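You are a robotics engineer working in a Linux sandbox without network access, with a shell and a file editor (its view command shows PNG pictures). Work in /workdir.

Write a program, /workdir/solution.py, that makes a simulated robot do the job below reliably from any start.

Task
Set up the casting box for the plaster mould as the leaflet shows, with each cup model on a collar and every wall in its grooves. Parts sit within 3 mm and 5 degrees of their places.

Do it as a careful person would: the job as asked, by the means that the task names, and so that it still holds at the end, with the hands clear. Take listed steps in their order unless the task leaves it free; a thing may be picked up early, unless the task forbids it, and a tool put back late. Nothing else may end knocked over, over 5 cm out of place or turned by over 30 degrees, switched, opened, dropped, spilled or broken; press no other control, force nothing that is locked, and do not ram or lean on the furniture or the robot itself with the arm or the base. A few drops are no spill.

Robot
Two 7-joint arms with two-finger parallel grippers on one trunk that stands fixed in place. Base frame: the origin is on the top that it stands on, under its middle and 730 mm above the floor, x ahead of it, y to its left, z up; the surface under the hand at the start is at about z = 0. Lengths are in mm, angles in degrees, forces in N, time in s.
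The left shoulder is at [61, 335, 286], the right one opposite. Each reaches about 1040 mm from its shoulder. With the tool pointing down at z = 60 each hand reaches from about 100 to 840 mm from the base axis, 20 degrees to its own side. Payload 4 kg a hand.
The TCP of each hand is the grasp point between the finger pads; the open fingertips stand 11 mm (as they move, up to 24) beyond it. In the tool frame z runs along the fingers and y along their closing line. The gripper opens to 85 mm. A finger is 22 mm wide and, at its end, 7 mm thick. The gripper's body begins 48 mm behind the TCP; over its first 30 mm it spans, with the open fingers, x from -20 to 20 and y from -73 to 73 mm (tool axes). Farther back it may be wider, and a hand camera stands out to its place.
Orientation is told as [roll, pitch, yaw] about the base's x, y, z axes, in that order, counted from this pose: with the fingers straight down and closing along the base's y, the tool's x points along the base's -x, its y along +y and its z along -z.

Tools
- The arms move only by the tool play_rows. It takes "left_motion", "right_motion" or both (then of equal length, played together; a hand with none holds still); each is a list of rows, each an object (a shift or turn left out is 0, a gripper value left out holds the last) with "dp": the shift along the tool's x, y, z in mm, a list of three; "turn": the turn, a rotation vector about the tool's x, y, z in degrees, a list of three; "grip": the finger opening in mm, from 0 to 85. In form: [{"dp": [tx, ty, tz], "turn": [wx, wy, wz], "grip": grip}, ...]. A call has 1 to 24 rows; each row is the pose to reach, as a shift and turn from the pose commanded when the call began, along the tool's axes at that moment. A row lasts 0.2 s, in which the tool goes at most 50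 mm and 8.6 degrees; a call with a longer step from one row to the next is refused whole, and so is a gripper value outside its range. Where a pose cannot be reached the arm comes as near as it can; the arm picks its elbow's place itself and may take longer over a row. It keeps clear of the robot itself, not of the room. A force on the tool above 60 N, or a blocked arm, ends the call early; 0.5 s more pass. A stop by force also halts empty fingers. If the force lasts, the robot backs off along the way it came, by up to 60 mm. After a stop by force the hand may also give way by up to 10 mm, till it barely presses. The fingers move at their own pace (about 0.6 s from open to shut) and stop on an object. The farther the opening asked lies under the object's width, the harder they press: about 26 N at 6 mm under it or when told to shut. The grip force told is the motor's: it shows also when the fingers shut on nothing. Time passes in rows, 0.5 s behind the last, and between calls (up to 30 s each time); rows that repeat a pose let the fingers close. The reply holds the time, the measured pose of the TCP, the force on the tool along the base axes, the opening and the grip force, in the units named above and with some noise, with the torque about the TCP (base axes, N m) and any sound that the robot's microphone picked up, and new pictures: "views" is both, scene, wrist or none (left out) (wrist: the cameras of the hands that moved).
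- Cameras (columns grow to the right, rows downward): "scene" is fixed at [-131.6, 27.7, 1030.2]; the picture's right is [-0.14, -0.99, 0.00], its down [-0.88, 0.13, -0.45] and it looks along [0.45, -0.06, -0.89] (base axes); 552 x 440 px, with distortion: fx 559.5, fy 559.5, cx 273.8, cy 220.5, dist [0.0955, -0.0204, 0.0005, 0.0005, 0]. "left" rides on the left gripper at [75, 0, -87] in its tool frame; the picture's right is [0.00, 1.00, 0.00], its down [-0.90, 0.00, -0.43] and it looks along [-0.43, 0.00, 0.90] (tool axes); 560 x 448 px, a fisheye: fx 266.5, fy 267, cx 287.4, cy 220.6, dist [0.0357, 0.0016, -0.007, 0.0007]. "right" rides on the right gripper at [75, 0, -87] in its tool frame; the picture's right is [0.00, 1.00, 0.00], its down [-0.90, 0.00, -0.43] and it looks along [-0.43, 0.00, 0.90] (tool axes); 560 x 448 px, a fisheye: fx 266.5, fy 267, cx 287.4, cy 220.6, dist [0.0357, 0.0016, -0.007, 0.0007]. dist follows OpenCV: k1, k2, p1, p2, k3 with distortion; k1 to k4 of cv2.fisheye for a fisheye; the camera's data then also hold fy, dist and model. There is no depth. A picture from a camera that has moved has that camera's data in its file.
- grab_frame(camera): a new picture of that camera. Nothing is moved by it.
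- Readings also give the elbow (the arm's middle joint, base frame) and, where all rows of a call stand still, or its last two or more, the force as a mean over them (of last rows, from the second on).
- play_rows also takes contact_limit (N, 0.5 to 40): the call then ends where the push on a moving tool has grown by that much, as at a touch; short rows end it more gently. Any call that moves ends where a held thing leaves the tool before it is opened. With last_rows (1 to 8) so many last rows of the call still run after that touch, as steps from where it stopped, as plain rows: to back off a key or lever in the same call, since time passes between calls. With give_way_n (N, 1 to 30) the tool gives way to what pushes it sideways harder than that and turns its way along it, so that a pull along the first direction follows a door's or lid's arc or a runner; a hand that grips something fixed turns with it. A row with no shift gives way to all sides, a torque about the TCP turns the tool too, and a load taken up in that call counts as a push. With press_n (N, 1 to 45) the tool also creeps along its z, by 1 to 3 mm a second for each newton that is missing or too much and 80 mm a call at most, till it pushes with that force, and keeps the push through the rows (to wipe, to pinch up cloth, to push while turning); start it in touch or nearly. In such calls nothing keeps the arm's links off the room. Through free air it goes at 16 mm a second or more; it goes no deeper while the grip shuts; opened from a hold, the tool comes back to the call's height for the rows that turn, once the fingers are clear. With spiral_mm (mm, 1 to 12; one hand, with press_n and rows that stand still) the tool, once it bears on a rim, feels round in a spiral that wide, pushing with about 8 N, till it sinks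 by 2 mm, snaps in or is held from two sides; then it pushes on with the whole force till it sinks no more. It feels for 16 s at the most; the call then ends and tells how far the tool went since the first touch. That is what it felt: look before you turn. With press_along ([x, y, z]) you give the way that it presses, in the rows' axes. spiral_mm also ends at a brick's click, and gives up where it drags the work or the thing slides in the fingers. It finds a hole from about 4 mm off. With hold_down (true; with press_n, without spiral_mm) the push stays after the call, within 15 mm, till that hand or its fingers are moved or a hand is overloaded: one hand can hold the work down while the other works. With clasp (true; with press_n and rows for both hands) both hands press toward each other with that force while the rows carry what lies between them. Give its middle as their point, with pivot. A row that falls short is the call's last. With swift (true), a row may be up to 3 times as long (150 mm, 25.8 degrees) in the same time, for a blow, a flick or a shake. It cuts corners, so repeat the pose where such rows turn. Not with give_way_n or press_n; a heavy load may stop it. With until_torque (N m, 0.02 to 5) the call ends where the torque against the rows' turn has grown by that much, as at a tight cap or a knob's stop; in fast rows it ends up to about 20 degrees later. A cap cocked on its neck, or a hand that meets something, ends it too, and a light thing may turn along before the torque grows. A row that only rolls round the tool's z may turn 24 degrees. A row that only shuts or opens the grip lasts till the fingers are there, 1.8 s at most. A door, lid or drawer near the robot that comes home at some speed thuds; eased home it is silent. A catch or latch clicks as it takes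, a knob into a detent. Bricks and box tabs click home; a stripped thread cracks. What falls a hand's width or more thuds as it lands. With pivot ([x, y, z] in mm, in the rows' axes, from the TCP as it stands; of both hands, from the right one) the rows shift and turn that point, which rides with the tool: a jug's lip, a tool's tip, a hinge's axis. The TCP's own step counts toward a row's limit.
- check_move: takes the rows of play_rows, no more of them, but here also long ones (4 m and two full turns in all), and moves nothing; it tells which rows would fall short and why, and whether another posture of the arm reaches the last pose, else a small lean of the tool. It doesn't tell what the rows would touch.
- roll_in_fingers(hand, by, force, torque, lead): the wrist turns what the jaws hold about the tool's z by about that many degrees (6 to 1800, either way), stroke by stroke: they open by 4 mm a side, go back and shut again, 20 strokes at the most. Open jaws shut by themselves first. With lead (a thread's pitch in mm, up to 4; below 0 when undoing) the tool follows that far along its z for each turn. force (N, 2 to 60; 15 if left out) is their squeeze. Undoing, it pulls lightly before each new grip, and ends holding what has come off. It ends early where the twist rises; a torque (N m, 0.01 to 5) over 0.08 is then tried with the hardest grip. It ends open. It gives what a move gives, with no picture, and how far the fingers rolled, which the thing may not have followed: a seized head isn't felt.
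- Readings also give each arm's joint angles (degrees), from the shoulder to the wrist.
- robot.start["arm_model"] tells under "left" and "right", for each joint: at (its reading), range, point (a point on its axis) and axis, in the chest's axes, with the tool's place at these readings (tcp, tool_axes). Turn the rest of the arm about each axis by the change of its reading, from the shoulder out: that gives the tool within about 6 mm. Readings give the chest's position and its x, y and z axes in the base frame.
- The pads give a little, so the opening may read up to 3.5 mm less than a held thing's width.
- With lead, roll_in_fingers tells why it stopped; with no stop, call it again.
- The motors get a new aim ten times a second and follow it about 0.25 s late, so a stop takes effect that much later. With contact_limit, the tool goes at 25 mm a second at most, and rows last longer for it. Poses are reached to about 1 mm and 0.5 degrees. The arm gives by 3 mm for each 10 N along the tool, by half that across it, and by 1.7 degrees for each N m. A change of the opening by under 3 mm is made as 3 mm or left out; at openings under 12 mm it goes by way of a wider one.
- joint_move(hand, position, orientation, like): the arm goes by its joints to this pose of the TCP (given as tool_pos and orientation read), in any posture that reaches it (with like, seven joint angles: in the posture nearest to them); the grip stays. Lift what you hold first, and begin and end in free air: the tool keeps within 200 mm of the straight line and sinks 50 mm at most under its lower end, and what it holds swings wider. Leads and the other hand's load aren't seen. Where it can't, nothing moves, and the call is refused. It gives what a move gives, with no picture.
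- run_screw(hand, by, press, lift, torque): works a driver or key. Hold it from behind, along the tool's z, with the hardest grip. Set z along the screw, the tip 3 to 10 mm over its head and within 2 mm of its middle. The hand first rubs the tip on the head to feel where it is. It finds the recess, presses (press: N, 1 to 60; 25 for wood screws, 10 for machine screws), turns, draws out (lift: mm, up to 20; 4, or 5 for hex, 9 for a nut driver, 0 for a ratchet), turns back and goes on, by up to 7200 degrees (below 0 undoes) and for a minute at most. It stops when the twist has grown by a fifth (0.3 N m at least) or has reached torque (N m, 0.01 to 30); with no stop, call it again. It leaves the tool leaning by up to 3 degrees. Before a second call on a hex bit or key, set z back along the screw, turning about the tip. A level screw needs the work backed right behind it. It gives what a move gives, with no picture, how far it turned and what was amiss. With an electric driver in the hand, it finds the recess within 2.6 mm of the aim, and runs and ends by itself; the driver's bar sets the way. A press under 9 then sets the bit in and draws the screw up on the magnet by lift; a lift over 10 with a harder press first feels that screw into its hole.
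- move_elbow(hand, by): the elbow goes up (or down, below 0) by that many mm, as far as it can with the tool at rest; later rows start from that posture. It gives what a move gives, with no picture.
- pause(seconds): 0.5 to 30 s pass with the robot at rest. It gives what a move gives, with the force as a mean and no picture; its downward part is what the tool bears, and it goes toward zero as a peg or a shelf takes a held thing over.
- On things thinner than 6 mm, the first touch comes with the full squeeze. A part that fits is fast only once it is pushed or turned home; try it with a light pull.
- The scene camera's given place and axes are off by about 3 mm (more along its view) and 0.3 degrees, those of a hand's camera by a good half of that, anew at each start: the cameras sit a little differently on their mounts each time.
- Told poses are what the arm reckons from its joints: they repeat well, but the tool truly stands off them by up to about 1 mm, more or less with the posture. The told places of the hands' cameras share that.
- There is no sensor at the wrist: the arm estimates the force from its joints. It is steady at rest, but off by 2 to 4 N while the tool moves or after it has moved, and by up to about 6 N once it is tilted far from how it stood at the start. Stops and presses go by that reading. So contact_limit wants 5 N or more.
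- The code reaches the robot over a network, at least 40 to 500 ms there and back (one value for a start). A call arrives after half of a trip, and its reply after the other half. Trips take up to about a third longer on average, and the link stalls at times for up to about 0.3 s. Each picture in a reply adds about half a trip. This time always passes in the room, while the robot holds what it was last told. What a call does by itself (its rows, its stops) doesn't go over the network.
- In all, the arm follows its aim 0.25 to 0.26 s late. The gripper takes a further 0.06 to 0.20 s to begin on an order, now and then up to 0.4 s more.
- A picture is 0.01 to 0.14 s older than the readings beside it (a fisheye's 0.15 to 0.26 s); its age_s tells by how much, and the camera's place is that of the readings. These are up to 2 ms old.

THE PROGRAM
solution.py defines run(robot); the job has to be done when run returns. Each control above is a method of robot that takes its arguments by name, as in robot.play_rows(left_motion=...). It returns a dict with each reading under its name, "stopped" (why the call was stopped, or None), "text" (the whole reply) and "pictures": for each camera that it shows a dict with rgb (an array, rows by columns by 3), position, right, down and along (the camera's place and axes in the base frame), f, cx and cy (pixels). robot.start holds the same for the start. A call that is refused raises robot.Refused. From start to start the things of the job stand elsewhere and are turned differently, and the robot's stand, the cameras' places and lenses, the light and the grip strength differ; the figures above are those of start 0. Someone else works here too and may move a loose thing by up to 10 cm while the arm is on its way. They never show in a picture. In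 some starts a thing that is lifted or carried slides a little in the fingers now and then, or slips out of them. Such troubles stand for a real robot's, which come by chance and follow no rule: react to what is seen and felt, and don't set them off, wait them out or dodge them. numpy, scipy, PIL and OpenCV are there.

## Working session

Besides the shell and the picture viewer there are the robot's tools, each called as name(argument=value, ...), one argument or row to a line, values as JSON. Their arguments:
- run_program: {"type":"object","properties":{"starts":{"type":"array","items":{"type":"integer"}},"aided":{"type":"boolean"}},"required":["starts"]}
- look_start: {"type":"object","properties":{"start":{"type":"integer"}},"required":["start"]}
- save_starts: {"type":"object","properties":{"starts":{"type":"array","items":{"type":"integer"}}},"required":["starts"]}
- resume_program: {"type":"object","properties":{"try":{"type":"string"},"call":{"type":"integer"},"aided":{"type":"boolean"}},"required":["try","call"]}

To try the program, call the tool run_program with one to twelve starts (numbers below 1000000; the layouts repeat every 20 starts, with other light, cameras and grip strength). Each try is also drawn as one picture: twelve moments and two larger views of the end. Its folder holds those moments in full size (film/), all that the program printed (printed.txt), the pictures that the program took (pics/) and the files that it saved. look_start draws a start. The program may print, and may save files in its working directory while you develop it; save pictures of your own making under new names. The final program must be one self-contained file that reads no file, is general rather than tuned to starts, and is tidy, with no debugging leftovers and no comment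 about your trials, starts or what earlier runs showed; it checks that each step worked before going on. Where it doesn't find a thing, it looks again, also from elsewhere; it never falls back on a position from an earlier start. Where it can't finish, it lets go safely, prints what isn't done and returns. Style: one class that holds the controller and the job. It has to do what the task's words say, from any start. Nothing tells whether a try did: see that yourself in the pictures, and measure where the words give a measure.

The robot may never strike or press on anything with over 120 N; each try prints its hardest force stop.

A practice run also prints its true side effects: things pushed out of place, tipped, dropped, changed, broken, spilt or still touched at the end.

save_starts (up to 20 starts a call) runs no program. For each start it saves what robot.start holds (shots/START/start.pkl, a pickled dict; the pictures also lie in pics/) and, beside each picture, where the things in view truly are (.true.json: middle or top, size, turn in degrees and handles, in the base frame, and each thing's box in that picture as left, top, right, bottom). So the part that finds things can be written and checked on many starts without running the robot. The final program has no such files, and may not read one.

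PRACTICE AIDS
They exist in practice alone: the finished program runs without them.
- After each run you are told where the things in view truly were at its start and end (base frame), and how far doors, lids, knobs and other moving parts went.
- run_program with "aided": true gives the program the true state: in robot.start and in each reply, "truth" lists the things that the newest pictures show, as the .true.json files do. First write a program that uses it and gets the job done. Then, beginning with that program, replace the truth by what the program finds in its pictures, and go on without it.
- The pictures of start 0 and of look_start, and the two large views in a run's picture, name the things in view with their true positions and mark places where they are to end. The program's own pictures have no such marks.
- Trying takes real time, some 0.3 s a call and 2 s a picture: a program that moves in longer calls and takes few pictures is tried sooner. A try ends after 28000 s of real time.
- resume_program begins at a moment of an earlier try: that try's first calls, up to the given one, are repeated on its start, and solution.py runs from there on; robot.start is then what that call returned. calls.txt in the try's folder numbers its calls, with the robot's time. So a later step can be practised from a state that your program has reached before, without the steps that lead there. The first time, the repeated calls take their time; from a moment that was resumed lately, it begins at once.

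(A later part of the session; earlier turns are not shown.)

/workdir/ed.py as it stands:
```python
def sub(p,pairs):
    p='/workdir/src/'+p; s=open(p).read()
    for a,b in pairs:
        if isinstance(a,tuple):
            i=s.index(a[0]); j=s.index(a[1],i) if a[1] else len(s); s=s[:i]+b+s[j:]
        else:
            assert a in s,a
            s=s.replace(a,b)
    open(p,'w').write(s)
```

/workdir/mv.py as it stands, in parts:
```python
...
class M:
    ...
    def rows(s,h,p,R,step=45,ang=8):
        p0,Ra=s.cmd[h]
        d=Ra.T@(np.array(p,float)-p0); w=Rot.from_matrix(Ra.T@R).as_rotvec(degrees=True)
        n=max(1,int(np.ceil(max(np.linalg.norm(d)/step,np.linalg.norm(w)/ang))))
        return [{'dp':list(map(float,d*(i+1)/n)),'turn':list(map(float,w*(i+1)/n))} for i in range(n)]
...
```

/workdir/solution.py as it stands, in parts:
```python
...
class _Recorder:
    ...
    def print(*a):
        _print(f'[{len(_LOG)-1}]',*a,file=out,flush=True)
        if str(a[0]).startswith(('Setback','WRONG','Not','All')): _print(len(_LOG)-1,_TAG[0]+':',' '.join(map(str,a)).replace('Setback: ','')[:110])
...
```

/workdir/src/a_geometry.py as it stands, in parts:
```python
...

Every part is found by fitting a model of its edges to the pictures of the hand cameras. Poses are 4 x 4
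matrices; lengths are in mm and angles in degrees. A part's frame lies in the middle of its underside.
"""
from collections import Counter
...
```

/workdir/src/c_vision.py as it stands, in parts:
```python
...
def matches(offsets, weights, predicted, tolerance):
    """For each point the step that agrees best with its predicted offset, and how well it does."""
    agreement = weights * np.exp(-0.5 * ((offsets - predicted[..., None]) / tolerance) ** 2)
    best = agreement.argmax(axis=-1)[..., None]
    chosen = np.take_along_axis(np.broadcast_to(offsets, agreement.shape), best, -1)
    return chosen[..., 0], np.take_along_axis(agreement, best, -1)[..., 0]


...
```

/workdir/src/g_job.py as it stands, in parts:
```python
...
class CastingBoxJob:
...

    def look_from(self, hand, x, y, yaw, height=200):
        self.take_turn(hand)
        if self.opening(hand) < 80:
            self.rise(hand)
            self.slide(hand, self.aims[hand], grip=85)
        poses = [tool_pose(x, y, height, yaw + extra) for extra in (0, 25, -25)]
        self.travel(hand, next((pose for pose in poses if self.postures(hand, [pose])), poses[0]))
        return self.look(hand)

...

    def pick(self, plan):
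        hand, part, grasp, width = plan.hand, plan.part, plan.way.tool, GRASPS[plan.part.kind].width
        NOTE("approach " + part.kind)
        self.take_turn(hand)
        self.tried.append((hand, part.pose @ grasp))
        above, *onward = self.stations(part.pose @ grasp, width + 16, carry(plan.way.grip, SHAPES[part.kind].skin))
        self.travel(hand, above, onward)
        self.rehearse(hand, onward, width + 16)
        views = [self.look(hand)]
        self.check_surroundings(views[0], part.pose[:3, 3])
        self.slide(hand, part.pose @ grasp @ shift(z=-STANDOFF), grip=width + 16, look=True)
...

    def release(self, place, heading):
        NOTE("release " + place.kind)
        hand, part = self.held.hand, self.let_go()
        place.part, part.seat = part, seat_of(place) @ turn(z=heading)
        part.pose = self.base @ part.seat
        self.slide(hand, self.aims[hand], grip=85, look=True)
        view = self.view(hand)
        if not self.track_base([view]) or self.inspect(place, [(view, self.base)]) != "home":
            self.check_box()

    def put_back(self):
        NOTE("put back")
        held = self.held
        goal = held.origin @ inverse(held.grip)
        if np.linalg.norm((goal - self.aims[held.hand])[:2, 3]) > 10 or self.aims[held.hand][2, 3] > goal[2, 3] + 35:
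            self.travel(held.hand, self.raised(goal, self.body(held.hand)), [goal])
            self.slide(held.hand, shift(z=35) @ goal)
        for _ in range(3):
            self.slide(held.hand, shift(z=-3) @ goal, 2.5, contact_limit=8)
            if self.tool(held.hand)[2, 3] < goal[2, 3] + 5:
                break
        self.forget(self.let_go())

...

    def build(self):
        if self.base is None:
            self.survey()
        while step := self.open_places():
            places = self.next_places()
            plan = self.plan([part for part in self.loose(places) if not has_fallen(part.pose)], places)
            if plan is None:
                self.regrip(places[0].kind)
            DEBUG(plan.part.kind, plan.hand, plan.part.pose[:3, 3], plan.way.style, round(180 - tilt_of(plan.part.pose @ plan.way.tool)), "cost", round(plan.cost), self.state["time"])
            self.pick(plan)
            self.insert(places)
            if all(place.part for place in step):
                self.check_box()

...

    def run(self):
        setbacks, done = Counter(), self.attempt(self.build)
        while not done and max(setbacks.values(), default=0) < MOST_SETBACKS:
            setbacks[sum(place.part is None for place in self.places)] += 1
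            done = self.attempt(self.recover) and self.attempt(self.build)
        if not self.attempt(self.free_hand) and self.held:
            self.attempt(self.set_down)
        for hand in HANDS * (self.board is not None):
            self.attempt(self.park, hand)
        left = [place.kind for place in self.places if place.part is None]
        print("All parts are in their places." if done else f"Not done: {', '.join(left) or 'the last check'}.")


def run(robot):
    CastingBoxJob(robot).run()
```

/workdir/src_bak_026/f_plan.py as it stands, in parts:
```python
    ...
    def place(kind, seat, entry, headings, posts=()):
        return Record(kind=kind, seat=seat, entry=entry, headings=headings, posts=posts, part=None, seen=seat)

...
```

run_program(
  starts=[125,126,128,209,131,132,154,215],
)

```text
start 125: the program ran to its end; ended at 929 s after 371 calls; force stops 0; side effects: none; picture: runs/031_start125/film.png
truly, at the start (base frame, mm): casting base middle [304.0, 57.0, 36.0], turned 103.0 degrees; model collar middle [286.0, -170.0, 19.0], turned 176.0 degrees; cup model middle [177.0, -349.0, 26.0], turned 144.0 degrees; model collar middle [276.0, -263.0, 19.0], turned -58.0 degrees; cup model middle [395.0, -367.0, 32.0], turned -56.0 degrees; corner post middle [350.0, -180.0, 68.0], turned -98.0 degrees; corner post middle [350.0, -265.0, 68.0], turned -93.0 degrees; corner post middle [435.0, -180.0, 68.0], turned 2.0 degrees; corner post middle [435.0, -265.0, 68.0], turned 7.0 degrees; long wall middle [435.0, 305.0, 66.0], turned -90.0 degrees; long wall middle [375.0, 305.0, 66.0], turned -90.0 degrees; short wall middle [315.0, 305.0, 66.0], turned -90.0 degrees; short wall middle [255.0, 305.0, 66.0],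 turned -90.0 degrees; tie bar middle [486.0, 110.0, 19.0], turned -79.0 degrees; tie bar middle [465.0, -55.0, 19.0], turned -88.0 degrees; wall holder middle [345.0, 305.0, 28.0], turned -90.0 degrees
truly, at the end (base frame, mm): casting base middle [304.0, 57.0, 36.0], turned 103.0 degrees; model collar middle [313.0, 17.0, 39.0], turned -67.0 degrees; cup model middle [313.0, 17.0, 72.0], turned -114.0 degrees; model collar middle [295.0, 97.0, 39.0], turned 29.0 degrees; cup model middle [295.0, 97.0, 66.0], turned 17.0 degrees; corner post middle [384.0, -26.0, 77.0], turned 103.0 degrees; corner post middle [341.0, 165.0, 77.0], turned -167.0 degrees; corner post middle [224.0, 139.0, 77.0], turned -77.0 degrees; corner post middle [267.0, -52.0, 77.0], turned 13.0 degrees; long wall middle [246.0, 44.0, 74.0], turned -77.0 degrees; long wall middle [363.0, 69.0, 74.0], turned -77.0 degrees; short wall middle [283.0, 152.0, 74.0], turned 12.0 degrees; short wall middle [325.0, -39.0, 74.0], turned 13.0 degrees; tie bar middle [326.0, -40.0, 124.0], turned 13.0 degrees; tie bar middle [282.0, 154.0, 124.0], turned -168.0 degrees; blue t-shirt middle [328.0, -576.0, 32.0], its own corners (two of the hem, then the upper outer ends) [[249.0, -580.0, 1.0], [321.0, -572.0, 1.0], [377.0, -674.0, 1.0], [273.0, -499.0, 1.0]], the middle of its top edge [412.0, -598.0, 5.0], 20% lying open
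80 grip grey cup: the grey cup has slipped out of the fingers.
160 approach post: the post has moved.
371 check: All parts are in their places.
real 1037 cpu 175 calls 372 pics 134

start 126: the program ran to its end; ended at 1018 s after 363 calls; force stops 0; side effects: none; picture: runs/031_start126/film.png
truly, at the start (base frame, mm): casting base middle [217.0, 59.0, 36.0], turned -79.0 degrees; model collar middle [394.0, -306.0, 19.0], turned 62.0 degrees; cup model middle [127.0, -247.0, 26.0], turned 90.0 degrees; model collar middle [218.0, -336.0, 19.0], turned 177.0 degrees; cup model middle [300.0, -305.0, 32.0], turned -90.0 degrees; corner post middle [300.0, -130.0, 68.0], turned -98.0 degrees; corner post middle [300.0, -215.0, 68.0], turned -93.0 degrees; corner post middle [385.0, -130.0, 68.0], turned 2.0 degrees; corner post middle [385.0, -215.0, 68.0], turned 7.0 degrees; long wall middle [385.0, 355.0, 66.0], turned -90.0 degrees; long wall middle [325.0, 355.0, 66.0], turned -90.0 degrees; short wall middle [265.0, 355.0, 66.0], turned -90.0 degrees; short wall middle [205.0, 355.0, 66.0], turned -90.0 degrees; tie bar middle [375.0, 155.0, 19.0], turned -72.0 degrees; tie bar middle [415.0, -5.0, 19.0], turned -88.0 degrees; mould board middle [310.0, 65.0, 6.0], turned -90.0 degrees
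truly, at the end (base frame, mm): casting base middle [217.0, 59.0, 36.0], turned -79.0 degrees; model collar middle [209.0, 99.0, 39.0], turned 43.0 degrees; cup model middle [209.0, 99.0, 72.0], turned -4.0 degrees; model collar middle [225.0, 19.0, 39.0], turned -82.0 degrees; cup model middle [225.0, 19.0, 66.0], turned -4.0 degrees; corner post middle [295.0, -25.0, 77.0], turned 101.0 degrees; corner post middle [256.0, 167.0, 77.0], turned -169.0 degrees; corner post middle [139.0, 143.0, 77.0], turned -79.0 degrees; corner post middle [178.0, -49.0, 77.0], turned 12.0 degrees; long wall middle [158.0, 47.0, 74.0], turned -79.0 degrees; long wall middle [276.0, 71.0, 74.0], turned -78.0 degrees; short wall middle [236.0, -37.0, 74.0], turned -168.0 degrees; short wall middle [198.0, 155.0, 74.0], turned -169.0 degrees; tie bar middle [237.0, -38.0, 124.0], turned 11.0 degrees; tie bar middle [198.0, 157.0, 124.0], turned 12.0 degrees; blue t-shirt middle [278.0, -526.0, 32.0], its own corners (two of the hem, then the upper outer ends) [[199.0, -530.0, 1.0], [271.0, -522.0, 1.0], [327.0, -624.0, 1.0], [223.0, -449.0, 1.0]], the middle of its top edge [362.0, -548.0, 5.0], 20% lying open
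363 check: All parts are in their places.
real 1133 cpu 193 calls 364 pics 125

start 128: the program ran to its end; ended at 889 s after 343 calls; force stops 0; side effects: none; picture: runs/031_start128/film.png
truly, at the start (base frame, mm): casting base middle [256.0, 27.0, 35.0], turned 21.0 degrees; model collar middle [279.0, -182.0, 19.0], turned -11.0 degrees; cup model middle [179.0, -273.0, 26.0], turned -67.0 degrees; model collar middle [263.0, -389.0, 19.0], turned 19.0 degrees; cup model middle [423.0, -360.0, 32.0], turned 70.0 degrees; corner post middle [350.0, -180.0, 68.0], turned -98.0 degrees; corner post middle [350.0, -265.0, 68.0], turned -93.0 degrees; corner post middle [435.0, -180.0, 68.0], turned 2.0 degrees; corner post middle [435.0, -265.0, 68.0], turned 7.0 degrees; long wall middle [435.0, 305.0, 66.0], turned -90.0 degrees; long wall middle [375.0, 305.0, 66.0], turned -90.0 degrees; short wall middle [315.0, 305.0, 66.0], turned -90.0 degrees; short wall middle [255.0, 305.0, 66.0], turned -90.0 degrees; tie bar middle [455.0, 113.0, 19.0], turned -82.0 degrees; tie bar middle [465.0, -55.0, 19.0], turned -88.0 degrees; wall holder middle [345.0, 305.0, 28.0], turned -90.0 degrees
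truly, at the end (base frame, mm): casting base middle [255.0, 27.0, 35.0], turned 21.0 degrees; model collar middle [217.0, 12.0, 37.0], turned 100.0 degrees; cup model middle [216.0, 12.0, 70.0], turned -30.0 degrees; model collar middle [293.0, 42.0, 38.0], turned 86.0 degrees; cup model middle [293.0, 41.0, 65.0], turned -104.0 degrees; corner post middle [324.0, 119.0, 77.0], turned -159.0 degrees; corner post middle [367.0, 7.0, 77.0], turned 111.0 degrees; corner post middle [142.0, 47.0, 73.0], turned -68.0 degrees; corner post middle [185.0, -65.0, 74.0], turned 21.0 degrees; long wall middle [233.0, 83.0, 73.0], turned -158.0 degrees; long wall middle [276.0, -29.0, 73.0], turned -158.0 degrees; short wall middle [345.0, 63.0, 75.0], turned -69.0 degrees; short wall middle [164.0, -9.0, 71.0], turned -69.0 degrees; tie bar middle [346.0, 63.0, 124.0], turned 111.0 degrees; tie bar middle [161.0, -9.0, 121.0], turned -69.0 degrees; blue t-shirt middle [328.0, -576.0, 32.0], its own corners (two of the hem, then the upper outer ends) [[249.0, -580.0, 1.0], [321.0, -572.0, 1.0], [378.0, -674.0, 1.0], [274.0, -499.0, 1.0]], the middle of its top edge [412.0, -598.0, 5.0], 20% lying open
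343 check: All parts are in their places.
real 1023 cpu 157 calls 344 pics 124

start 209: the program ran to its end; ended at 851 s after 347 calls; force stops 0; side effects: none; picture: runs/031_start209/film.png
truly, at the start (base frame, mm): casting base middle [253.0, 37.0, 36.0], turned 115.0 degrees; model collar middle [260.0, -180.0, 19.0], turned -90.0 degrees; cup model middle [170.0, -386.0, 26.0], turned -120.0 degrees; model collar middle [216.0, -257.0, 19.0], turned 19.0 degrees; cup model middle [325.0, -377.0, 32.0], turned -166.0 degrees; corner post middle [350.0, -180.0, 68.0], turned -98.0 degrees; corner post middle [350.0, -265.0, 68.0], turned -93.0 degrees; corner post middle [435.0, -180.0, 68.0], turned 2.0 degrees; corner post middle [435.0, -265.0, 68.0], turned 7.0 degrees; long wall middle [435.0, 305.0, 66.0], turned -90.0 degrees; long wall middle [375.0, 305.0, 66.0], turned -90.0 degrees; short wall middle [315.0, 305.0, 66.0], turned -90.0 degrees; short wall middle [255.0, 305.0, 66.0], turned -90.0 degrees; tie bar middle [465.0, 125.0, 19.0], turned -92.0 degrees; tie bar middle [465.0, -55.0, 19.0], turned -88.0 degrees; mould board middle [360.0, 15.0, 6.0], turned -90.0 degrees
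truly, at the end (base frame, mm): casting base middle [253.0, 37.0, 36.0], turned 116.0 degrees; model collar middle [271.0, 0.0, 39.0], turned -64.0 degrees; cup model middle [271.0, 0.0, 72.0], turned -5.0 degrees; model collar middle [236.0, 74.0, 39.0], turned 30.0 degrees; cup model middle [236.0, 74.0, 66.0], turned -96.0 degrees; corner post middle [265.0, 151.0, 77.0], turned -154.0 degrees; corner post middle [349.0, -26.0, 77.0], turned 116.0 degrees; corner post middle [157.0, 99.0, 77.0], turned -64.0 degrees; corner post middle [241.0, -78.0, 77.0], turned 26.0 degrees; long wall middle [199.0, 11.0, 74.0], turned -65.0 degrees; long wall middle [307.0, 62.0, 74.0], turned -64.0 degrees; short wall middle [295.0, -52.0, 74.0], turned 25.0 degrees; short wall middle [211.0, 125.0, 74.0], turned 25.0 degrees; tie bar middle [296.0, -53.0, 124.0], turned 25.0 degrees; tie bar middle [210.0, 127.0, 124.0], turned -154.0 degrees; blue t-shirt middle [328.0, -576.0, 32.0], its own corners (two of the hem, then the upper outer ends) [[249.0, -580.0, 1.0], [321.0, -572.0, 1.0], [377.0, -674.0, 1.0], [273.0, -499.0, 1.0]], the middle of its top edge [412.0, -598.0, 5.0], 20% lying open
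347 check: All parts are in their places.
real 998 cpu 177 calls 348 pics 124

start 131: the program ran to its end; ended at 886 s after 347 calls; force stops 0; side effects: none; picture: runs/031_start131/film.png
truly, at the start (base frame, mm): casting base middle [341.0, 12.0, 36.0], turned -90.0 degrees; model collar middle [245.0, -178.0, 19.0], turned 149.0 degrees; cup model middle [281.0, -294.0, 38.0], turned -164.0 degrees; model collar middle [183.0, -277.0, 13.0], turned 120.0 degrees; cup model middle [376.0, -356.0, 32.0], turned -19.0 degrees; corner post middle [350.0, -180.0, 68.0], turned -98.0 degrees; corner post middle [350.0, -265.0, 68.0], turned -93.0 degrees; corner post middle [435.0, -180.0, 68.0], turned 2.0 degrees; corner post middle [435.0, -265.0, 68.0], turned 7.0 degrees; long wall middle [435.0, 305.0, 66.0], turned -90.0 degrees; long wall middle [375.0, 305.0, 66.0], turned -90.0 degrees; short wall middle [315.0, 305.0, 66.0], turned -90.0 degrees; short wall middle [255.0, 305.0, 66.0], turned -90.0 degrees; tie bar middle [465.0, 125.0, 19.0], turned -92.0 degrees; tie bar middle [465.0, -55.0, 19.0], turned -88.0 degrees; mould board middle [360.0, 15.0, 6.0], turned -90.0 degrees
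truly, at the end (base frame, mm): casting base middle [341.0, 12.0, 36.0], turned -90.0 degrees; model collar middle [342.0, -29.0, 39.0], turned 164.0 degrees; cup model middle [341.0, 53.0, 72.0], turned 1.0 degrees; model collar middle [341.0, 54.0, 39.0], turned -179.0 degrees; cup model middle [341.0, -28.0, 66.0], turned 100.0 degrees; corner post middle [401.0, -85.0, 77.0], turned 90.0 degrees; corner post middle [401.0, 110.0, 77.0], turned -180.0 degrees; corner post middle [281.0, -86.0, 77.0], turned 0.0 degrees; corner post middle [281.0, 110.0, 77.0], turned -90.0 degrees; long wall middle [401.0, 12.0, 74.0], turned 90.0 degrees; long wall middle [282.0, 12.0, 74.0], turned -90.0 degrees; short wall middle [341.0, -85.0, 74.0], turned 180.0 degrees; short wall middle [341.0, 110.0, 74.0], turned 0.0 degrees; tie bar middle [342.0, 112.0, 124.0], turned -180.0 degrees; tie bar middle [341.0, -87.0, 124.0], turned -180.0 degrees; blue t-shirt middle [328.0, -576.0, 32.0], its own corners (two of the hem, then the upper outer ends) [[249.0, -580.0, 1.0], [321.0, -572.0, 1.0], [378.0, -674.0, 1.0], [274.0, -499.0, 1.0]], the middle of its top edge [412.0, -598.0, 5.0], 20% lying open
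347 check: All parts are in their places.
real 1012 cpu 172 calls 348 pics 124

start 132: the program ran to its end; ended at 830 s after 341 calls; force stops 0; side effects: none; picture: runs/031_start132/film.png
truly, at the start (base frame, mm): casting base middle [316.0, 12.0, 36.0], turned -89.0 degrees; model collar middle [262.0, -201.0, 19.0], turned 101.0 degrees; cup model middle [173.0, -359.0, 26.0], turned 142.0 degrees; model collar middle [270.0, -339.0, 19.0], turned 165.0 degrees; cup model middle [381.0, -340.0, 32.0], turned -63.0 degrees; corner post middle [347.0, -183.0, 68.0], turned -97.0 degrees; corner post middle [348.0, -268.0, 68.0], turned -92.0 degrees; corner post middle [432.0, -182.0, 68.0], turned 3.0 degrees; corner post middle [433.0, -267.0, 68.0], turned 8.0 degrees; long wall middle [428.0, 303.0, 66.0], turned -89.0 degrees; long wall middle [368.0, 302.0, 66.0], turned -89.0 degrees; short wall middle [308.0, 302.0, 66.0], turned -89.0 degrees; short wall middle [248.0, 301.0, 66.0], turned -89.0 degrees; tie bar middle [460.0, 123.0, 19.0], turned -91.0 degrees; tie bar middle [448.0, -39.0, 19.0], turned -81.0 degrees; wall holder middle [338.0, 302.0, 28.0], turned -89.0 degrees
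truly, at the end (base frame, mm): casting base middle [316.0, 12.0, 36.0], turned -89.0 degrees; model collar middle [317.0, -29.0, 39.0], turned 102.0 degrees; cup model middle [316.0, 53.0, 72.0], turned -112.0 degrees; model collar middle [316.0, 53.0, 39.0], turned -135.0 degrees; cup model middle [316.0, -29.0, 66.0], turned 27.0 degrees; corner post middle [375.0, 110.0, 77.0], turned -179.0 degrees; corner post middle [376.0, -86.0, 77.0], turned 91.0 degrees; corner post middle [255.0, 109.0, 77.0], turned -89.0 degrees; corner post middle [257.0, -87.0, 77.0], turned 0.0 degrees; long wall middle [376.0, 12.0, 74.0], turned -90.0 degrees; long wall middle [256.0, 11.0, 74.0], turned -90.0 degrees; short wall middle [317.0, -86.0, 74.0], turned -180.0 degrees; short wall middle [315.0, 110.0, 74.0], turned 1.0 degrees; tie bar middle [315.0, 111.0, 124.0], turned -179.0 degrees; tie bar middle [317.0, -88.0, 124.0], turned 0.0 degrees; blue t-shirt middle [328.0, -576.0, 32.0], its own corners (two of the hem, then the upper outer ends) [[249.0, -580.0, 1.0], [321.0, -572.0, 1.0], [378.0, -674.0, 1.0], [274.0, -499.0, 1.0]], the middle of its top edge [412.0, -598.0, 5.0], 20% lying open
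341 check: All parts are in their places.
real 1003 cpu 171 calls 342 pics 124

start 154: the program ran to its end; ended at 951 s after 346 calls; force stops 0; side effects: none; picture: runs/031_start154/film.png
truly, at the start (base frame, mm): casting base middle [292.0, 120.0, 36.0], turned 92.0 degrees; model collar middle [260.0, -80.0, 19.0], turned -90.0 degrees; cup model middle [287.0, -260.0, 38.0], turned -63.0 degrees; model collar middle [179.0, -163.0, 7.0], turned -103.0 degrees; cup model middle [498.0, -179.0, 32.0], turned 122.0 degrees; corner post middle [350.0, -80.0, 68.0], turned -98.0 degrees; corner post middle [350.0, -165.0, 68.0], turned -93.0 degrees; corner post middle [435.0, -80.0, 68.0], turned 2.0 degrees; corner post middle [435.0, -165.0, 68.0], turned 7.0 degrees; long wall middle [435.0, 405.0, 66.0], turned -90.0 degrees; long wall middle [375.0, 405.0, 66.0], turned -90.0 degrees; short wall middle [315.0, 405.0, 66.0], turned -90.0 degrees; short wall middle [255.0, 405.0, 66.0], turned -90.0 degrees; tie bar middle [465.0, 225.0, 19.0], turned -92.0 degrees; tie bar middle [465.0, 45.0, 19.0], turned -88.0 degrees; mould board middle [360.0, 115.0, 6.0], turned -90.0 degrees
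truly, at the end (base frame, mm): casting base middle [292.0, 120.0, 36.0], turned 92.0 degrees; model collar middle [294.0, 79.0, 39.0], turned 32.0 degrees; cup model middle [293.0, 79.0, 72.0], turned -16.0 degrees; model collar middle [291.0, 161.0, 39.0], turned -41.0 degrees; cup model middle [291.0, 161.0, 66.0], turned 109.0 degrees; corner post middle [349.0, 219.0, 77.0], turned -178.0 degrees; corner post middle [354.0, 24.0, 77.0], turned 91.0 degrees; corner post middle [235.0, 20.0, 77.0], turned 2.0 degrees; corner post middle [229.0, 216.0, 77.0], turned -88.0 degrees; long wall middle [352.0, 121.0, 74.0], turned -88.0 degrees; long wall middle [233.0, 118.0, 74.0], turned -88.0 degrees; short wall middle [295.0, 22.0, 74.0], turned 2.0 degrees; short wall middle [289.0, 218.0, 74.0], turned -178.0 degrees; tie bar middle [295.0, 21.0, 124.0], turned 2.0 degrees; tie bar middle [290.0, 219.0, 124.0], turned 2.0 degrees; blue t-shirt middle [328.0, -476.0, 32.0], its own corners (two of the hem, then the upper outer ends) [[249.0, -480.0, 1.0], [321.0, -472.0, 1.0], [377.0, -574.0, 1.0], [273.0, -399.0, 1.0]], the middle of its top edge [412.0, -498.0, 5.0], 20% lying open
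28 approach collar: a post is not where it was.
346 check: All parts are in their places.
real 1022 cpu 163 calls 347 pics 127

start 215: the program ran to its end; ended at 1032 s after 370 calls; force stops 0; side effects: none; picture: runs/031_start215/film.png
truly, at the start (base frame, mm): casting base middle [220.0, 72.0, 36.0], turned -109.0 degrees; model collar middle [222.0, -122.0, 19.0], turned -5.0 degrees; cup model middle [144.0, -326.0, 33.0], turned -115.0 degrees; model collar middle [210.0, -220.0, 19.0], turned -90.0 degrees; cup model middle [393.0, -322.0, 32.0], turned -100.0 degrees; corner post middle [300.0, -130.0, 68.0], turned -98.0 degrees; corner post middle [300.0, -215.0, 68.0], turned -93.0 degrees; corner post middle [385.0, -130.0, 68.0], turned 2.0 degrees; corner post middle [385.0, -215.0, 68.0], turned 7.0 degrees; long wall middle [385.0, 355.0, 66.0], turned -90.0 degrees; long wall middle [325.0, 355.0, 66.0], turned -90.0 degrees; short wall middle [265.0, 355.0, 66.0], turned -90.0 degrees; short wall middle [205.0, 355.0, 66.0], turned -90.0 degrees; tie bar middle [415.0, 175.0, 19.0], turned -92.0 degrees; tie bar middle [415.0, -5.0, 19.0], turned -88.0 degrees; wall holder middle [295.0, 355.0, 28.0], turned -90.0 degrees
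truly, at the end (base frame, mm): casting base middle [220.0, 72.0, 36.0], turned -109.0 degrees; model collar middle [234.0, 111.0, 39.0], turned 20.0 degrees; cup model middle [234.0, 111.0, 72.0], turned -135.0 degrees; model collar middle [207.0, 33.0, 39.0], turned -109.0 degrees; cup model middle [207.0, 33.0, 66.0], turned -89.0 degrees; corner post middle [309.0, 145.0, 77.0], turned 161.0 degrees; corner post middle [245.0, -40.0, 77.0], turned 71.0 degrees; corner post middle [132.0, -1.0, 77.0], turned -19.0 degrees; corner post middle [195.0, 184.0, 77.0], turned -109.0 degrees; long wall middle [277.0, 53.0, 74.0], turned 71.0 degrees; long wall middle [164.0, 91.0, 74.0], turned -109.0 degrees; short wall middle [253.0, 164.0, 74.0], turned 161.0 degrees; short wall middle [188.0, -21.0, 74.0], turned 161.0 degrees; tie bar middle [188.0, -22.0, 124.0], turned -19.0 degrees; tie bar middle [253.0, 166.0, 124.0], turned 161.0 degrees; blue t-shirt middle [278.0, -526.0, 32.0], its own corners (two of the hem, then the upper outer ends) [[199.0, -530.0, 1.0], [271.0, -522.0, 1.0], [327.0, -624.0, 1.0], [223.0, -449.0, 1.0]], the middle of its top edge [362.0, -548.0, 5.0], 20% lying open
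339 grip tie bar: the tie bar has slipped out of the fingers.
370 check: All parts are in their places.
real 1092 cpu 185 calls 371 pics 129
```

```bash
cd /workdir && echo 125; awk -F'[][]' '($2>=72 && $2<=100) || ($2>=152 && $2<=175)' runs/031_start125/log.txt | cut -c1-170; echo 154; awk -F'[][]' '$2>=26 && $2<=42' runs/031_start154/log.txt | cut -c1-170; echo 215; awk -F'[][]' '$2>=330 && $2<=360' runs/031_start215/log.txt | cut -c1-170; cat pic.py
```

```text
125
[75] part [ 0.5  -0.06  0.03 -0.02 -0.01 -0.  ] 0.8 110
[75] part [-0.15  0.14 -0.03  0.01  0.   -0.  ] 0.74 212
[77] part [-0.12  0.29  0.28  0.01  0.   -0.  ] 0.8 110
[77] part [ 0.07 -0.07  0.   -0.01 -0.   -0.  ] 0.75 322
[78] grip [ 0.35  0.18  0.69 -0.04 -0.14  0.2 ] 48.1
[80] Setback: the grey cup has slipped out of the fingers.
[86] base [0. 0. 0. 0. 0. 0.] 0.0 0
[86] found grey cup [ 385.41 -352.36   12.05] 0 0.68
[86] grey cup right [ 385.41 -352.36   12.05] (0, 0, 0) 0 cost 19 262.6
[90] part [-0.2  -0.02 -0.15  0.03  0.02 -0.  ] 0.67 110
[90] part [-0.06  0.06 -0.02  0.   -0.01 -0.  ] 0.66 212
[92] part [ 0.34 -0.2   0.38 -0.02  0.02 -0.  ] 0.65 110
[92] part [-0.18  0.12 -0.16  0.01 -0.02 -0.  ] 0.65 322
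[93] grip [ 0.05 -0.19  0.63 -0.17  0.11 -0.2 ] 48.1
[96] held [ 0.3  -0.06 -0.14  0.04 -0.05  0.  ] 0.72 0.77
[99] held [ 0.14  0.04 -0.06  0.02  0.32  0.  ] 0.73 0.75
[100] held [-0.12 -0.04 -0.    0.03 -0.06 -0.  ] 0.72 0.73
[100] base [-0.51  0.01  0.35  0.25  0.18  0.04] 0.88 477
[153] lower [ 0.02 -0.69 -1.92 -0.09  0.14  0.02] None [-0.4, 1.4, 0.8]
[156] base [ 0.58  0.14 -0.26  0.34  0.19 -0.1 ] 0.83 742
[156] seat post [ 0.15 -0.45  0.07 -0.24 -0.19 -0.29] 0.9 148
[156] post right [ 349.82 -178.42   11.44] (0, 0, 0) 0 cost 9 425.5
[160] part [-0.66  1.89 -0.02 -0.01 -0.02 87.41] 0.88 177
[160] part [ 0.01 -0.2   0.01 -0.05 -0.   -0.14] 0.87 357
[160] Setback: the post has moved.
[166] base [-1.05  0.76 -0.54 -0.29 -0.04  0.05] 0.88 305
[166] post right [ 349.63 -180.6    10.87] (0, 0, 0) 0 cost 9 453.1
[170] part [-0.45  0.08  0.13  0.03  0.04 -0.2 ] 0.84 173
[170] part [-0.09  0.08  0.12  0.04  0.02 -0.  ] 0.83 346
[172] part [ 0.02  0.06 -0.05  0.01  0.01  0.25] 0.79 167
[172] part [-0.04  0.    0.02  0.02  0.02 -0.11] 0.82 512
[173] grip [-0.09 -0.02 -0.02 -0.07  0.18  0.04] 26.0
154
[28] other post [350.09 -79.67  10.95] 0.0 210
[28] Setback: a post is not where it was.
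[32] base [ 0.    0.45 -0.12 -0.07 -0.12 -0.09] 0.89 240
[32] collar right [260.01 -79.93  11.64] (0, 0, 0) 0 cost 21 152.5
[36] part [ 0.13  0.25  0.27 -0.    0.01  0.  ] 0.88 134
[36] part [ 0.09 -0.08  0.03 -0.    0.    0.  ] 0.85 269
[38] part [ 0.02 -0.05  0.03  0.01 -0.01  0.  ] 0.82 135
[38] part [-0.01  0.02 -0.02 -0.01  0.01  0.  ] 0.84 404
[39] grip [-0.14 -0.11  0.36 -0.09 -0.03 -0.1 ] 56.1
[42] held [ 0.42 -0.03 -0.9   0.   -0.18  0.  ] 0.83 0.84
215
[330] base [ 0.03 -0.01 -0.3   0.03  0.19  0.07] 0.79 1394
[330] seat tie bar [-0.01 -0.2  -0.14 -0.01  0.11  0.21] 0.94 122
[330] tie bar left [414.86  -4.71  11.31] (0, 0, 0) 0 cost 19 913.5
[334] part [-0.78 -0.48 -0.08  0.02 -0.01  0.15] 0.91 220
[334] part [ 0.17  0.05 -0.06  0.03 -0.02 -0.  ] 0.91 443
[336] part [ 0.1   0.28 -0.14 -0.    0.01 -0.03] 0.9 160
[336] part [-0.02 -0.15 -0.05 -0.   -0.02 -0.01] 0.9 604
[337] grip [ 0.37 -0.05 -0.06  0.06 -0.01 -0.28] 16.0
[339] Setback: the tie bar has slipped out of the fingers.
[344] base [ 0.15  0.34 -0.27  0.18 -0.01  0.  ] 0.74 1841
[344] found tie bar [415.    -3.93  11.54] 0 0.78
[344] tie bar left [415.    -3.93  11.54] (0, 0, 180) 0 cost 21 950.6
[348] part [ 0.07 -0.27 -0.12 -0.    0.01 -0.09] 0.91 187
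[348] part [-0.04  0.02 -0.18 -0.02  0.    0.01] 0.92 411
[350] part [-0.01  0.11 -0.34 -0.   -0.03  0.03] 0.9 161
[350] part [-0.03 -0.06 -0.06 -0.03  0.01 -0.01] 0.91 571
[351] grip [-0.06  0.32  0.01 -0.32  0.1  -0.16] 16.0
[354] held [ 0.05  0.02 -0.61  0.    0.27 -0.06] 0.86 0.86
[357] held [-0.06 -0.01  0.11  0.    0.03  0.02] 0.88 0.88
[358] held [ 0.01 -0.   -0.03  0.    0.01  0.01] 0.89 0.89
[358] base [ 0.    0.37  0.87 -0.1   0.07 -0.02] 0.81 1016
[358] seat post [0. 0. 0. 0. 0. 0.] 0.0 0
[358] seat post [ 0.46 -0.65 -0.02  0.05 -0.36  0.38] 0.99 38
# python pic.py run call [call...]  -> sheet of the wrist pictures of these calls
from dev import *
L=pickle.load(open(glob.glob(f'runs/{sys.argv[1]}')[0]+'/log.pkl','rb')); ims=[]
for c in map(int,sys.argv[2:]):
    for h,p in L[c].get('pictures',{}).items():
        im=np.ascontiguousarray(p['rgb']).copy(); cv2.putText(im,f'{c} {L[c]["tag"]}',(90,20),0,0.6,(255,255,0),2); ims.append(im)
n=min(len(ims),3); ims+= [ims[0]*0]*(-len(ims)%n)
cv2.imwrite('view/a.png',np.vstack([np.hstack(ims[i:i+n]) for i in range(0,len(ims),n)])[...,::-1])
```

```bash
cd /workdir && cp -r src src_bak_031 && python final.py && grep -n '^# ---\|^class \|^def run\|^import\|^from' solution.py && grep -n '#' solution.py | grep -v '# ---' ; grep -n -i 'open(\|pickle\|truth\|sleep\|trial\|start [0-9]\|earlier' solution.py; grep -n -B3 -A2 '^# ---' solution.py | head -60; python - <<'EOF'
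import ast
t=ast.parse(open('/workdir/solution.py').read())
for n in ast.walk(t):
    if isinstance(n,(ast.FunctionDef,ast.ClassDef)) and not ast.get_docstring(n) and n.end_lineno-n.lineno>=7: print(n.name,n.end_lineno-n.lineno+1,end='; ')
EOF
```

```text
used once: ['class', '__init__']
1609 lines
6:from collections import Counter
7:from functools import lru_cache
8:from itertools import cycle, product
9:from types import SimpleNamespace as Record
11:import cv2
12:import numpy as np
13:from scipy.ndimage import gaussian_filter1d
14:from scipy.spatial import ConvexHull
15:from scipy.spatial.transform import Rotation
22:# ---------------------------------------------------------------- poses and convex solids
144:# ---------------------------------------------------------------- the parts and the hand
337:# ---------------------------------------------------------------- pictures
557:# ---------------------------------------------------------------- searching the table
749:# ---------------------------------------------------------------- the arms and the room
878:# ---------------------------------------------------------------- grips and places
962:# ---------------------------------------------------------------- the job
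976:class CastingBoxJob:
1607:def run(robot):
481:def best_trial(rows, offsets, weights, search):
485:    trials = np.array(list(product(*[np.arange(-n, n + 1) * wide / max(n, 1) for wide, n in zip(search, counts)])))
486:    return trials[matches(offsets[some], weights[some], trials @ rows[some].T, 1.8)[1].sum(axis=1).argmax()]
490:    """Takes a guess to the best of the trial steps, and from there to the nearest edges in the pictures."""
502:        step = best_trial(rows, offsets, weights, search) if stage == 0 else np.zeros(6)
538:        step = np.zeros(6) if stage else best_trial(rows, offsets, weights, np.array([5, 5, 6, 0, 0, 0]))
19-TOOL_DOWN = np.diag([-1.0, 1.0, -1.0, 1.0])
20-
21-
22:# ---------------------------------------------------------------- poses and convex solids
23-
24-def shift(x=0.0, y=0.0, z=0.0):
--
141-    return least
142-
143-
144:# ---------------------------------------------------------------- the parts and the hand
145-
146-BOARD = Record(length=840.0, width=300.0, top=12.0)
--
334-    return Record(solids=[], edges=np.vstack(edges), flanks=np.zeros((0, 6)))
335-
336-
337:# ---------------------------------------------------------------- pictures
338-
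339-CHANNELS = np.array([[0.33, 0.34, 0.33], [1.0, -1.0, 0.0], [0.5, 0.5, -1.0]], np.float32)
--
554-        mount[:], base = nudged(mount, step[:6]), nudged(base, step[6:])
555-
556-
557:# ---------------------------------------------------------------- searching the table
558-
559-CELL = 2.0
--
746-    return base if front > rear else base @ turn(z=180)
747-
748-
749:# ---------------------------------------------------------------- the arms and the room
750-
751-WRIST = 310.0
--
875-    return shift(x, y, z) @ turn(z=yaw) @ turn(y=pitch) @ TOOL_DOWN
876-
877-
878:# ---------------------------------------------------------------- grips and places
879-
880-def grasps(width, low, headings, leans, offsets=(0,), rolls=(0,)):
--
959-    return shift(x, 0, z) @ turn(y=pitch) @ planned
960-
961-
962:# ---------------------------------------------------------------- the job
963-
964-SAFE_HEIGHT = 152.0
base_shape 10; bar_shape 9; __init__ 11; look_from 8; pick 29; release 8; put_back 11; build 12; run 11; 
```

View /workdir/runs/031_start125/film.png

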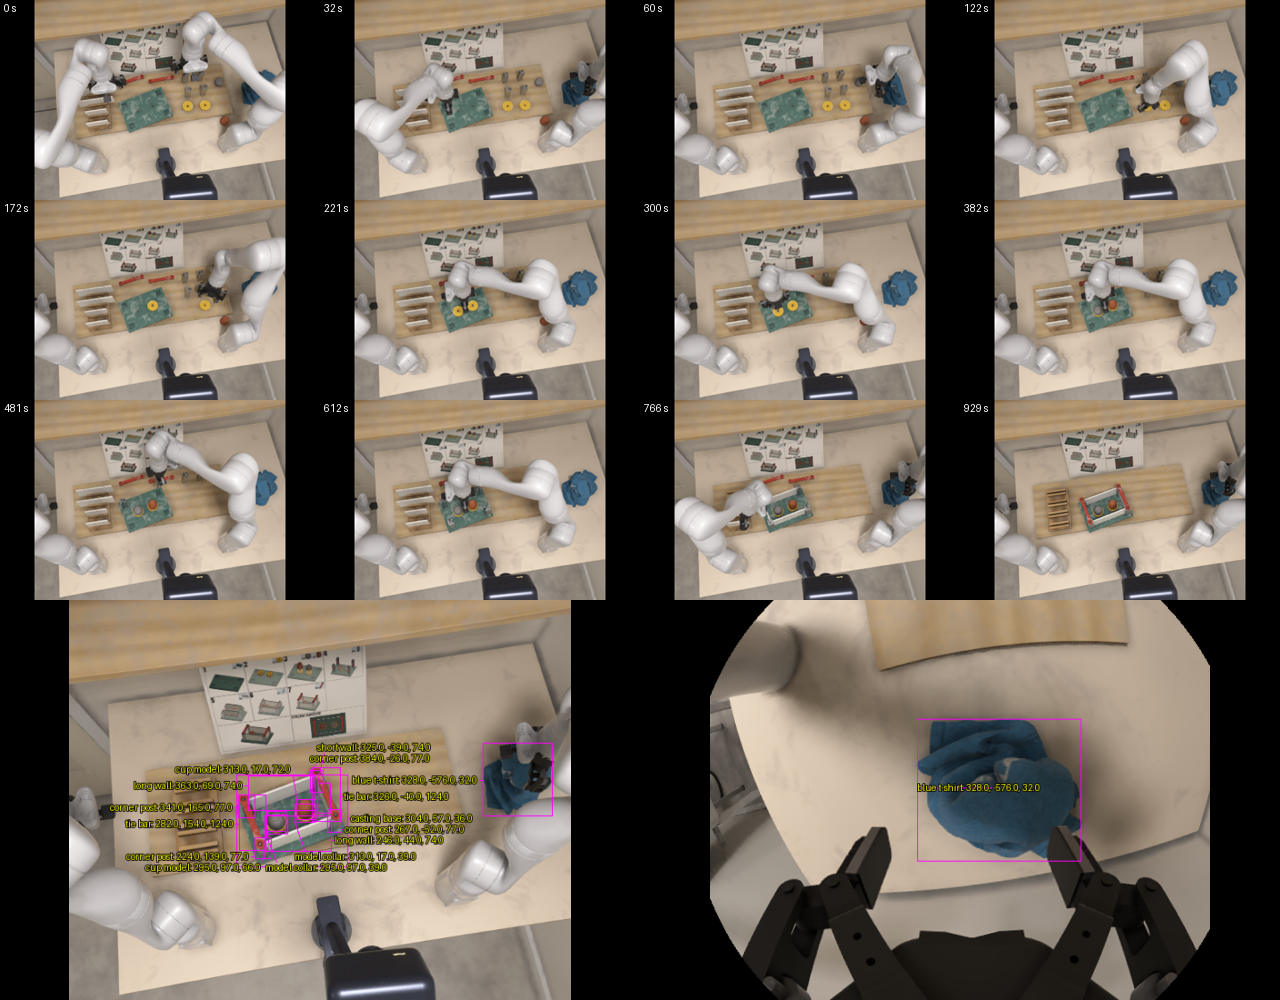

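```bash
cd /workdir && grep -h stains runs/02[0-9]*/log.txt runs/03*/log.txt | awk '{d=$3-$4; if(d<0)d=-d; printf "%.3f\n", d}' | sort -n | awk '{a[NR]=$1} END{print NR, "surveys; margin min", a[1], a[2], a[3], "median", a[int(NR/2)], "max", a[NR]}'
python - <<'EOF'
from ed import sub
sub('a_geometry.py', [
('''Every part is found by fitting a model of its edges to the pictures of the hand cameras. Poses are 4 x 4
matrices; lengths are in mm and angles in degrees. A part's frame lies in the middle of its underside.
''', '''Every part is found by fitting a model of its edges to the pictures of the hand cameras: before it is gripped, while
it is held, and once it is seated. The box is looked over after each step. The controller and the job are the class
CastingBoxJob; the functions above it only calculate.

Poses are 4 x 4 matrices; lengths are in mm and angles in degrees. A part's frame lies in the middle of its underside.
'''),
])
sub('c_vision.py', [
('best_trial', 'best_on_grid'),
('''    trials = np.array(list(product(*[np.arange(-n, n + 1) * wide / max(n, 1) for wide, n in zip(search, counts)])))
    return trials[matches(offsets[some], weights[some], trials @ rows[some].T, 1.8)[1].sum(axis=1).argmax()]
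''', '''    steps = np.array(list(product(*[np.arange(-n, n + 1) * wide / max(n, 1) for wide, n in zip(search, counts)])))
    return steps[matches(offsets[some], weights[some], steps @ rows[some].T, 1.8)[1].sum(axis=1).argmax()]
'''),
('Takes a guess to the best of the trial steps, and', 'Takes a guess to the best step on a grid, and'),
])
sub('g_job.py', [
('''    def look_from(self, hand, x, y, yaw, height=200):
''', '''    def look_from(self, hand, x, y, yaw, height=200):
        """A picture by an open hand that points down."""
'''),
('''    def pick(self, plan):
''', '''    def pick(self, plan):
        """Closes in on a part, fitting it anew on the way, grips it and lifts it."""
'''),
('''    def release(self, place, heading):
''', '''    def release(self, place, heading):
        """Lets go of a part that has gone home, and looks whether it sits in its place."""
'''),
('''    def put_back(self):
''', '''    def put_back(self):
        """Sets the held part down on its origin, where it has to be found anew."""
'''),
('''    def build(self):
''', '''    def build(self):
        """Sets in the parts that are left, step by step."""
'''),
('''    def run(self):
''', '''    def run(self):
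        """Builds the box, taking it up again after each setback, and ends with the hands empty and clear."""
'''),
])
EOF
python final.py && cp solution.py final_candidate_1.py && md5sum solution.py && python -c "
import ast;ast.parse(open('/workdir/solution.py').read())" && sed -n '1,22p' solution.py && tail -75 solution.py
```

```text
56 surveys; margin min 0.018 0.023 0.023 median 0.039 max 0.060
used once: ['class', '__init__']
1618 lines
96e4e39b341bbb97b0f291851339e153  solution.py
"""Sets up the casting box: collars, cup models, corner posts, walls and tie bars, in the leaflet's order.

Every part is found by fitting a model of its edges to the pictures of the hand cameras: before it is gripped, while
it is held, and once it is seated. The box is looked over after each step. The controller and the job are the class
CastingBoxJob; the functions above it only calculate.

Poses are 4 x 4 matrices; lengths are in mm and angles in degrees. A part's frame lies in the middle of its underside.
"""
from collections import Counter
from functools import lru_cache
from itertools import cycle, product
from types import SimpleNamespace as Record

import cv2
import numpy as np
from scipy.ndimage import gaussian_filter1d
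from scipy.spatial import ConvexHull
from scipy.spatial.transform import Rotation

HANDS = ("left", "right")
SIDES = {"left": 1, "right": -1}
TOOL_DOWN = np.diag([-1.0, 1.0, -1.0, 1.0])
                    self.parts.append(place.part)
                elif state in ("empty", "askew") and place.part:
                    self.forget(place.part)
                if state == "askew":
                    self.parts.append(Record(kind=place.kind, pose=self.base @ place.seen, seat=None))

    # ------------------------------------------------------------ the whole job

    def open_places(self):
        """The open places of the first step that isn't done."""
        return next(filter(None, ([place for place in step if place.part is None] for step in self.steps)), [])

    def next_places(self):
        """The places to choose from. Posts go in from the side where the board bears the base."""
        places = self.open_places()
        if places[0].kind == "post":
            return [min(places, key=lambda place: board_edge(self.board, (self.base @ place.seat)[:2, 3])[0])]
        return places

    def build(self):
        """Sets in the parts that are left, step by step."""
        if self.base is None:
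            self.survey()
        while step := self.open_places():
            places = self.next_places()
            plan = self.plan([part for part in self.loose(places) if not has_fallen(part.pose)], places)
            if plan is None:
                self.regrip(places[0].kind)
            self.pick(plan)
            self.insert(places)
            if all(place.part for place in step):
                self.check_box()

    def free_hand(self):
        """Puts back what the hand holds, or else draws the empty hand back from where it works."""
        if self.held:
            self.put_back()
        elif self.aims[self.active][2, 3] < SAFE_HEIGHT:
            self.slide(self.active, self.aims[self.active] @ shift(z=-30), 10)

    def recover(self):
        """Frees the hand, and looks anew at where it was."""
        spots = [self.held.origin[:3, 3]] if self.held else []
        spots.append(self.aims[self.active][:3, 3])
        self.free_hand()
        if self.base is not None:
            self.search(spots)
        elif self.board is None:
            for hand in HANDS:
                self.slide(hand, shift(x=-15) @ self.aims[hand] @ turn(z=15))

    def attempt(self, action, *arguments):
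        try:
            action(*arguments)
            return True
        except (RuntimeError, self.robot.Refused) as error:
            print(f"Setback: {error}.")
            return False

    def run(self):
        """Builds the box, taking it up again after each setback, and ends with the hands empty and clear."""
        setbacks, done = Counter(), self.attempt(self.build)
        while not done and max(setbacks.values(), default=0) < MOST_SETBACKS:
            setbacks[sum(place.part is None for place in self.places)] += 1
            done = self.attempt(self.recover) and self.attempt(self.build)
        if not self.attempt(self.free_hand) and self.held:
            self.attempt(self.set_down)
        for hand in HANDS * (self.board is not None):
            self.attempt(self.park, hand)
        left = [place.kind for place in self.places if place.part is None]
        print("All parts are in their places." if done else f"Not done: {', '.join(left) or 'the last check'}.")


def run(robot):
    CastingBoxJob(robot).run()
```

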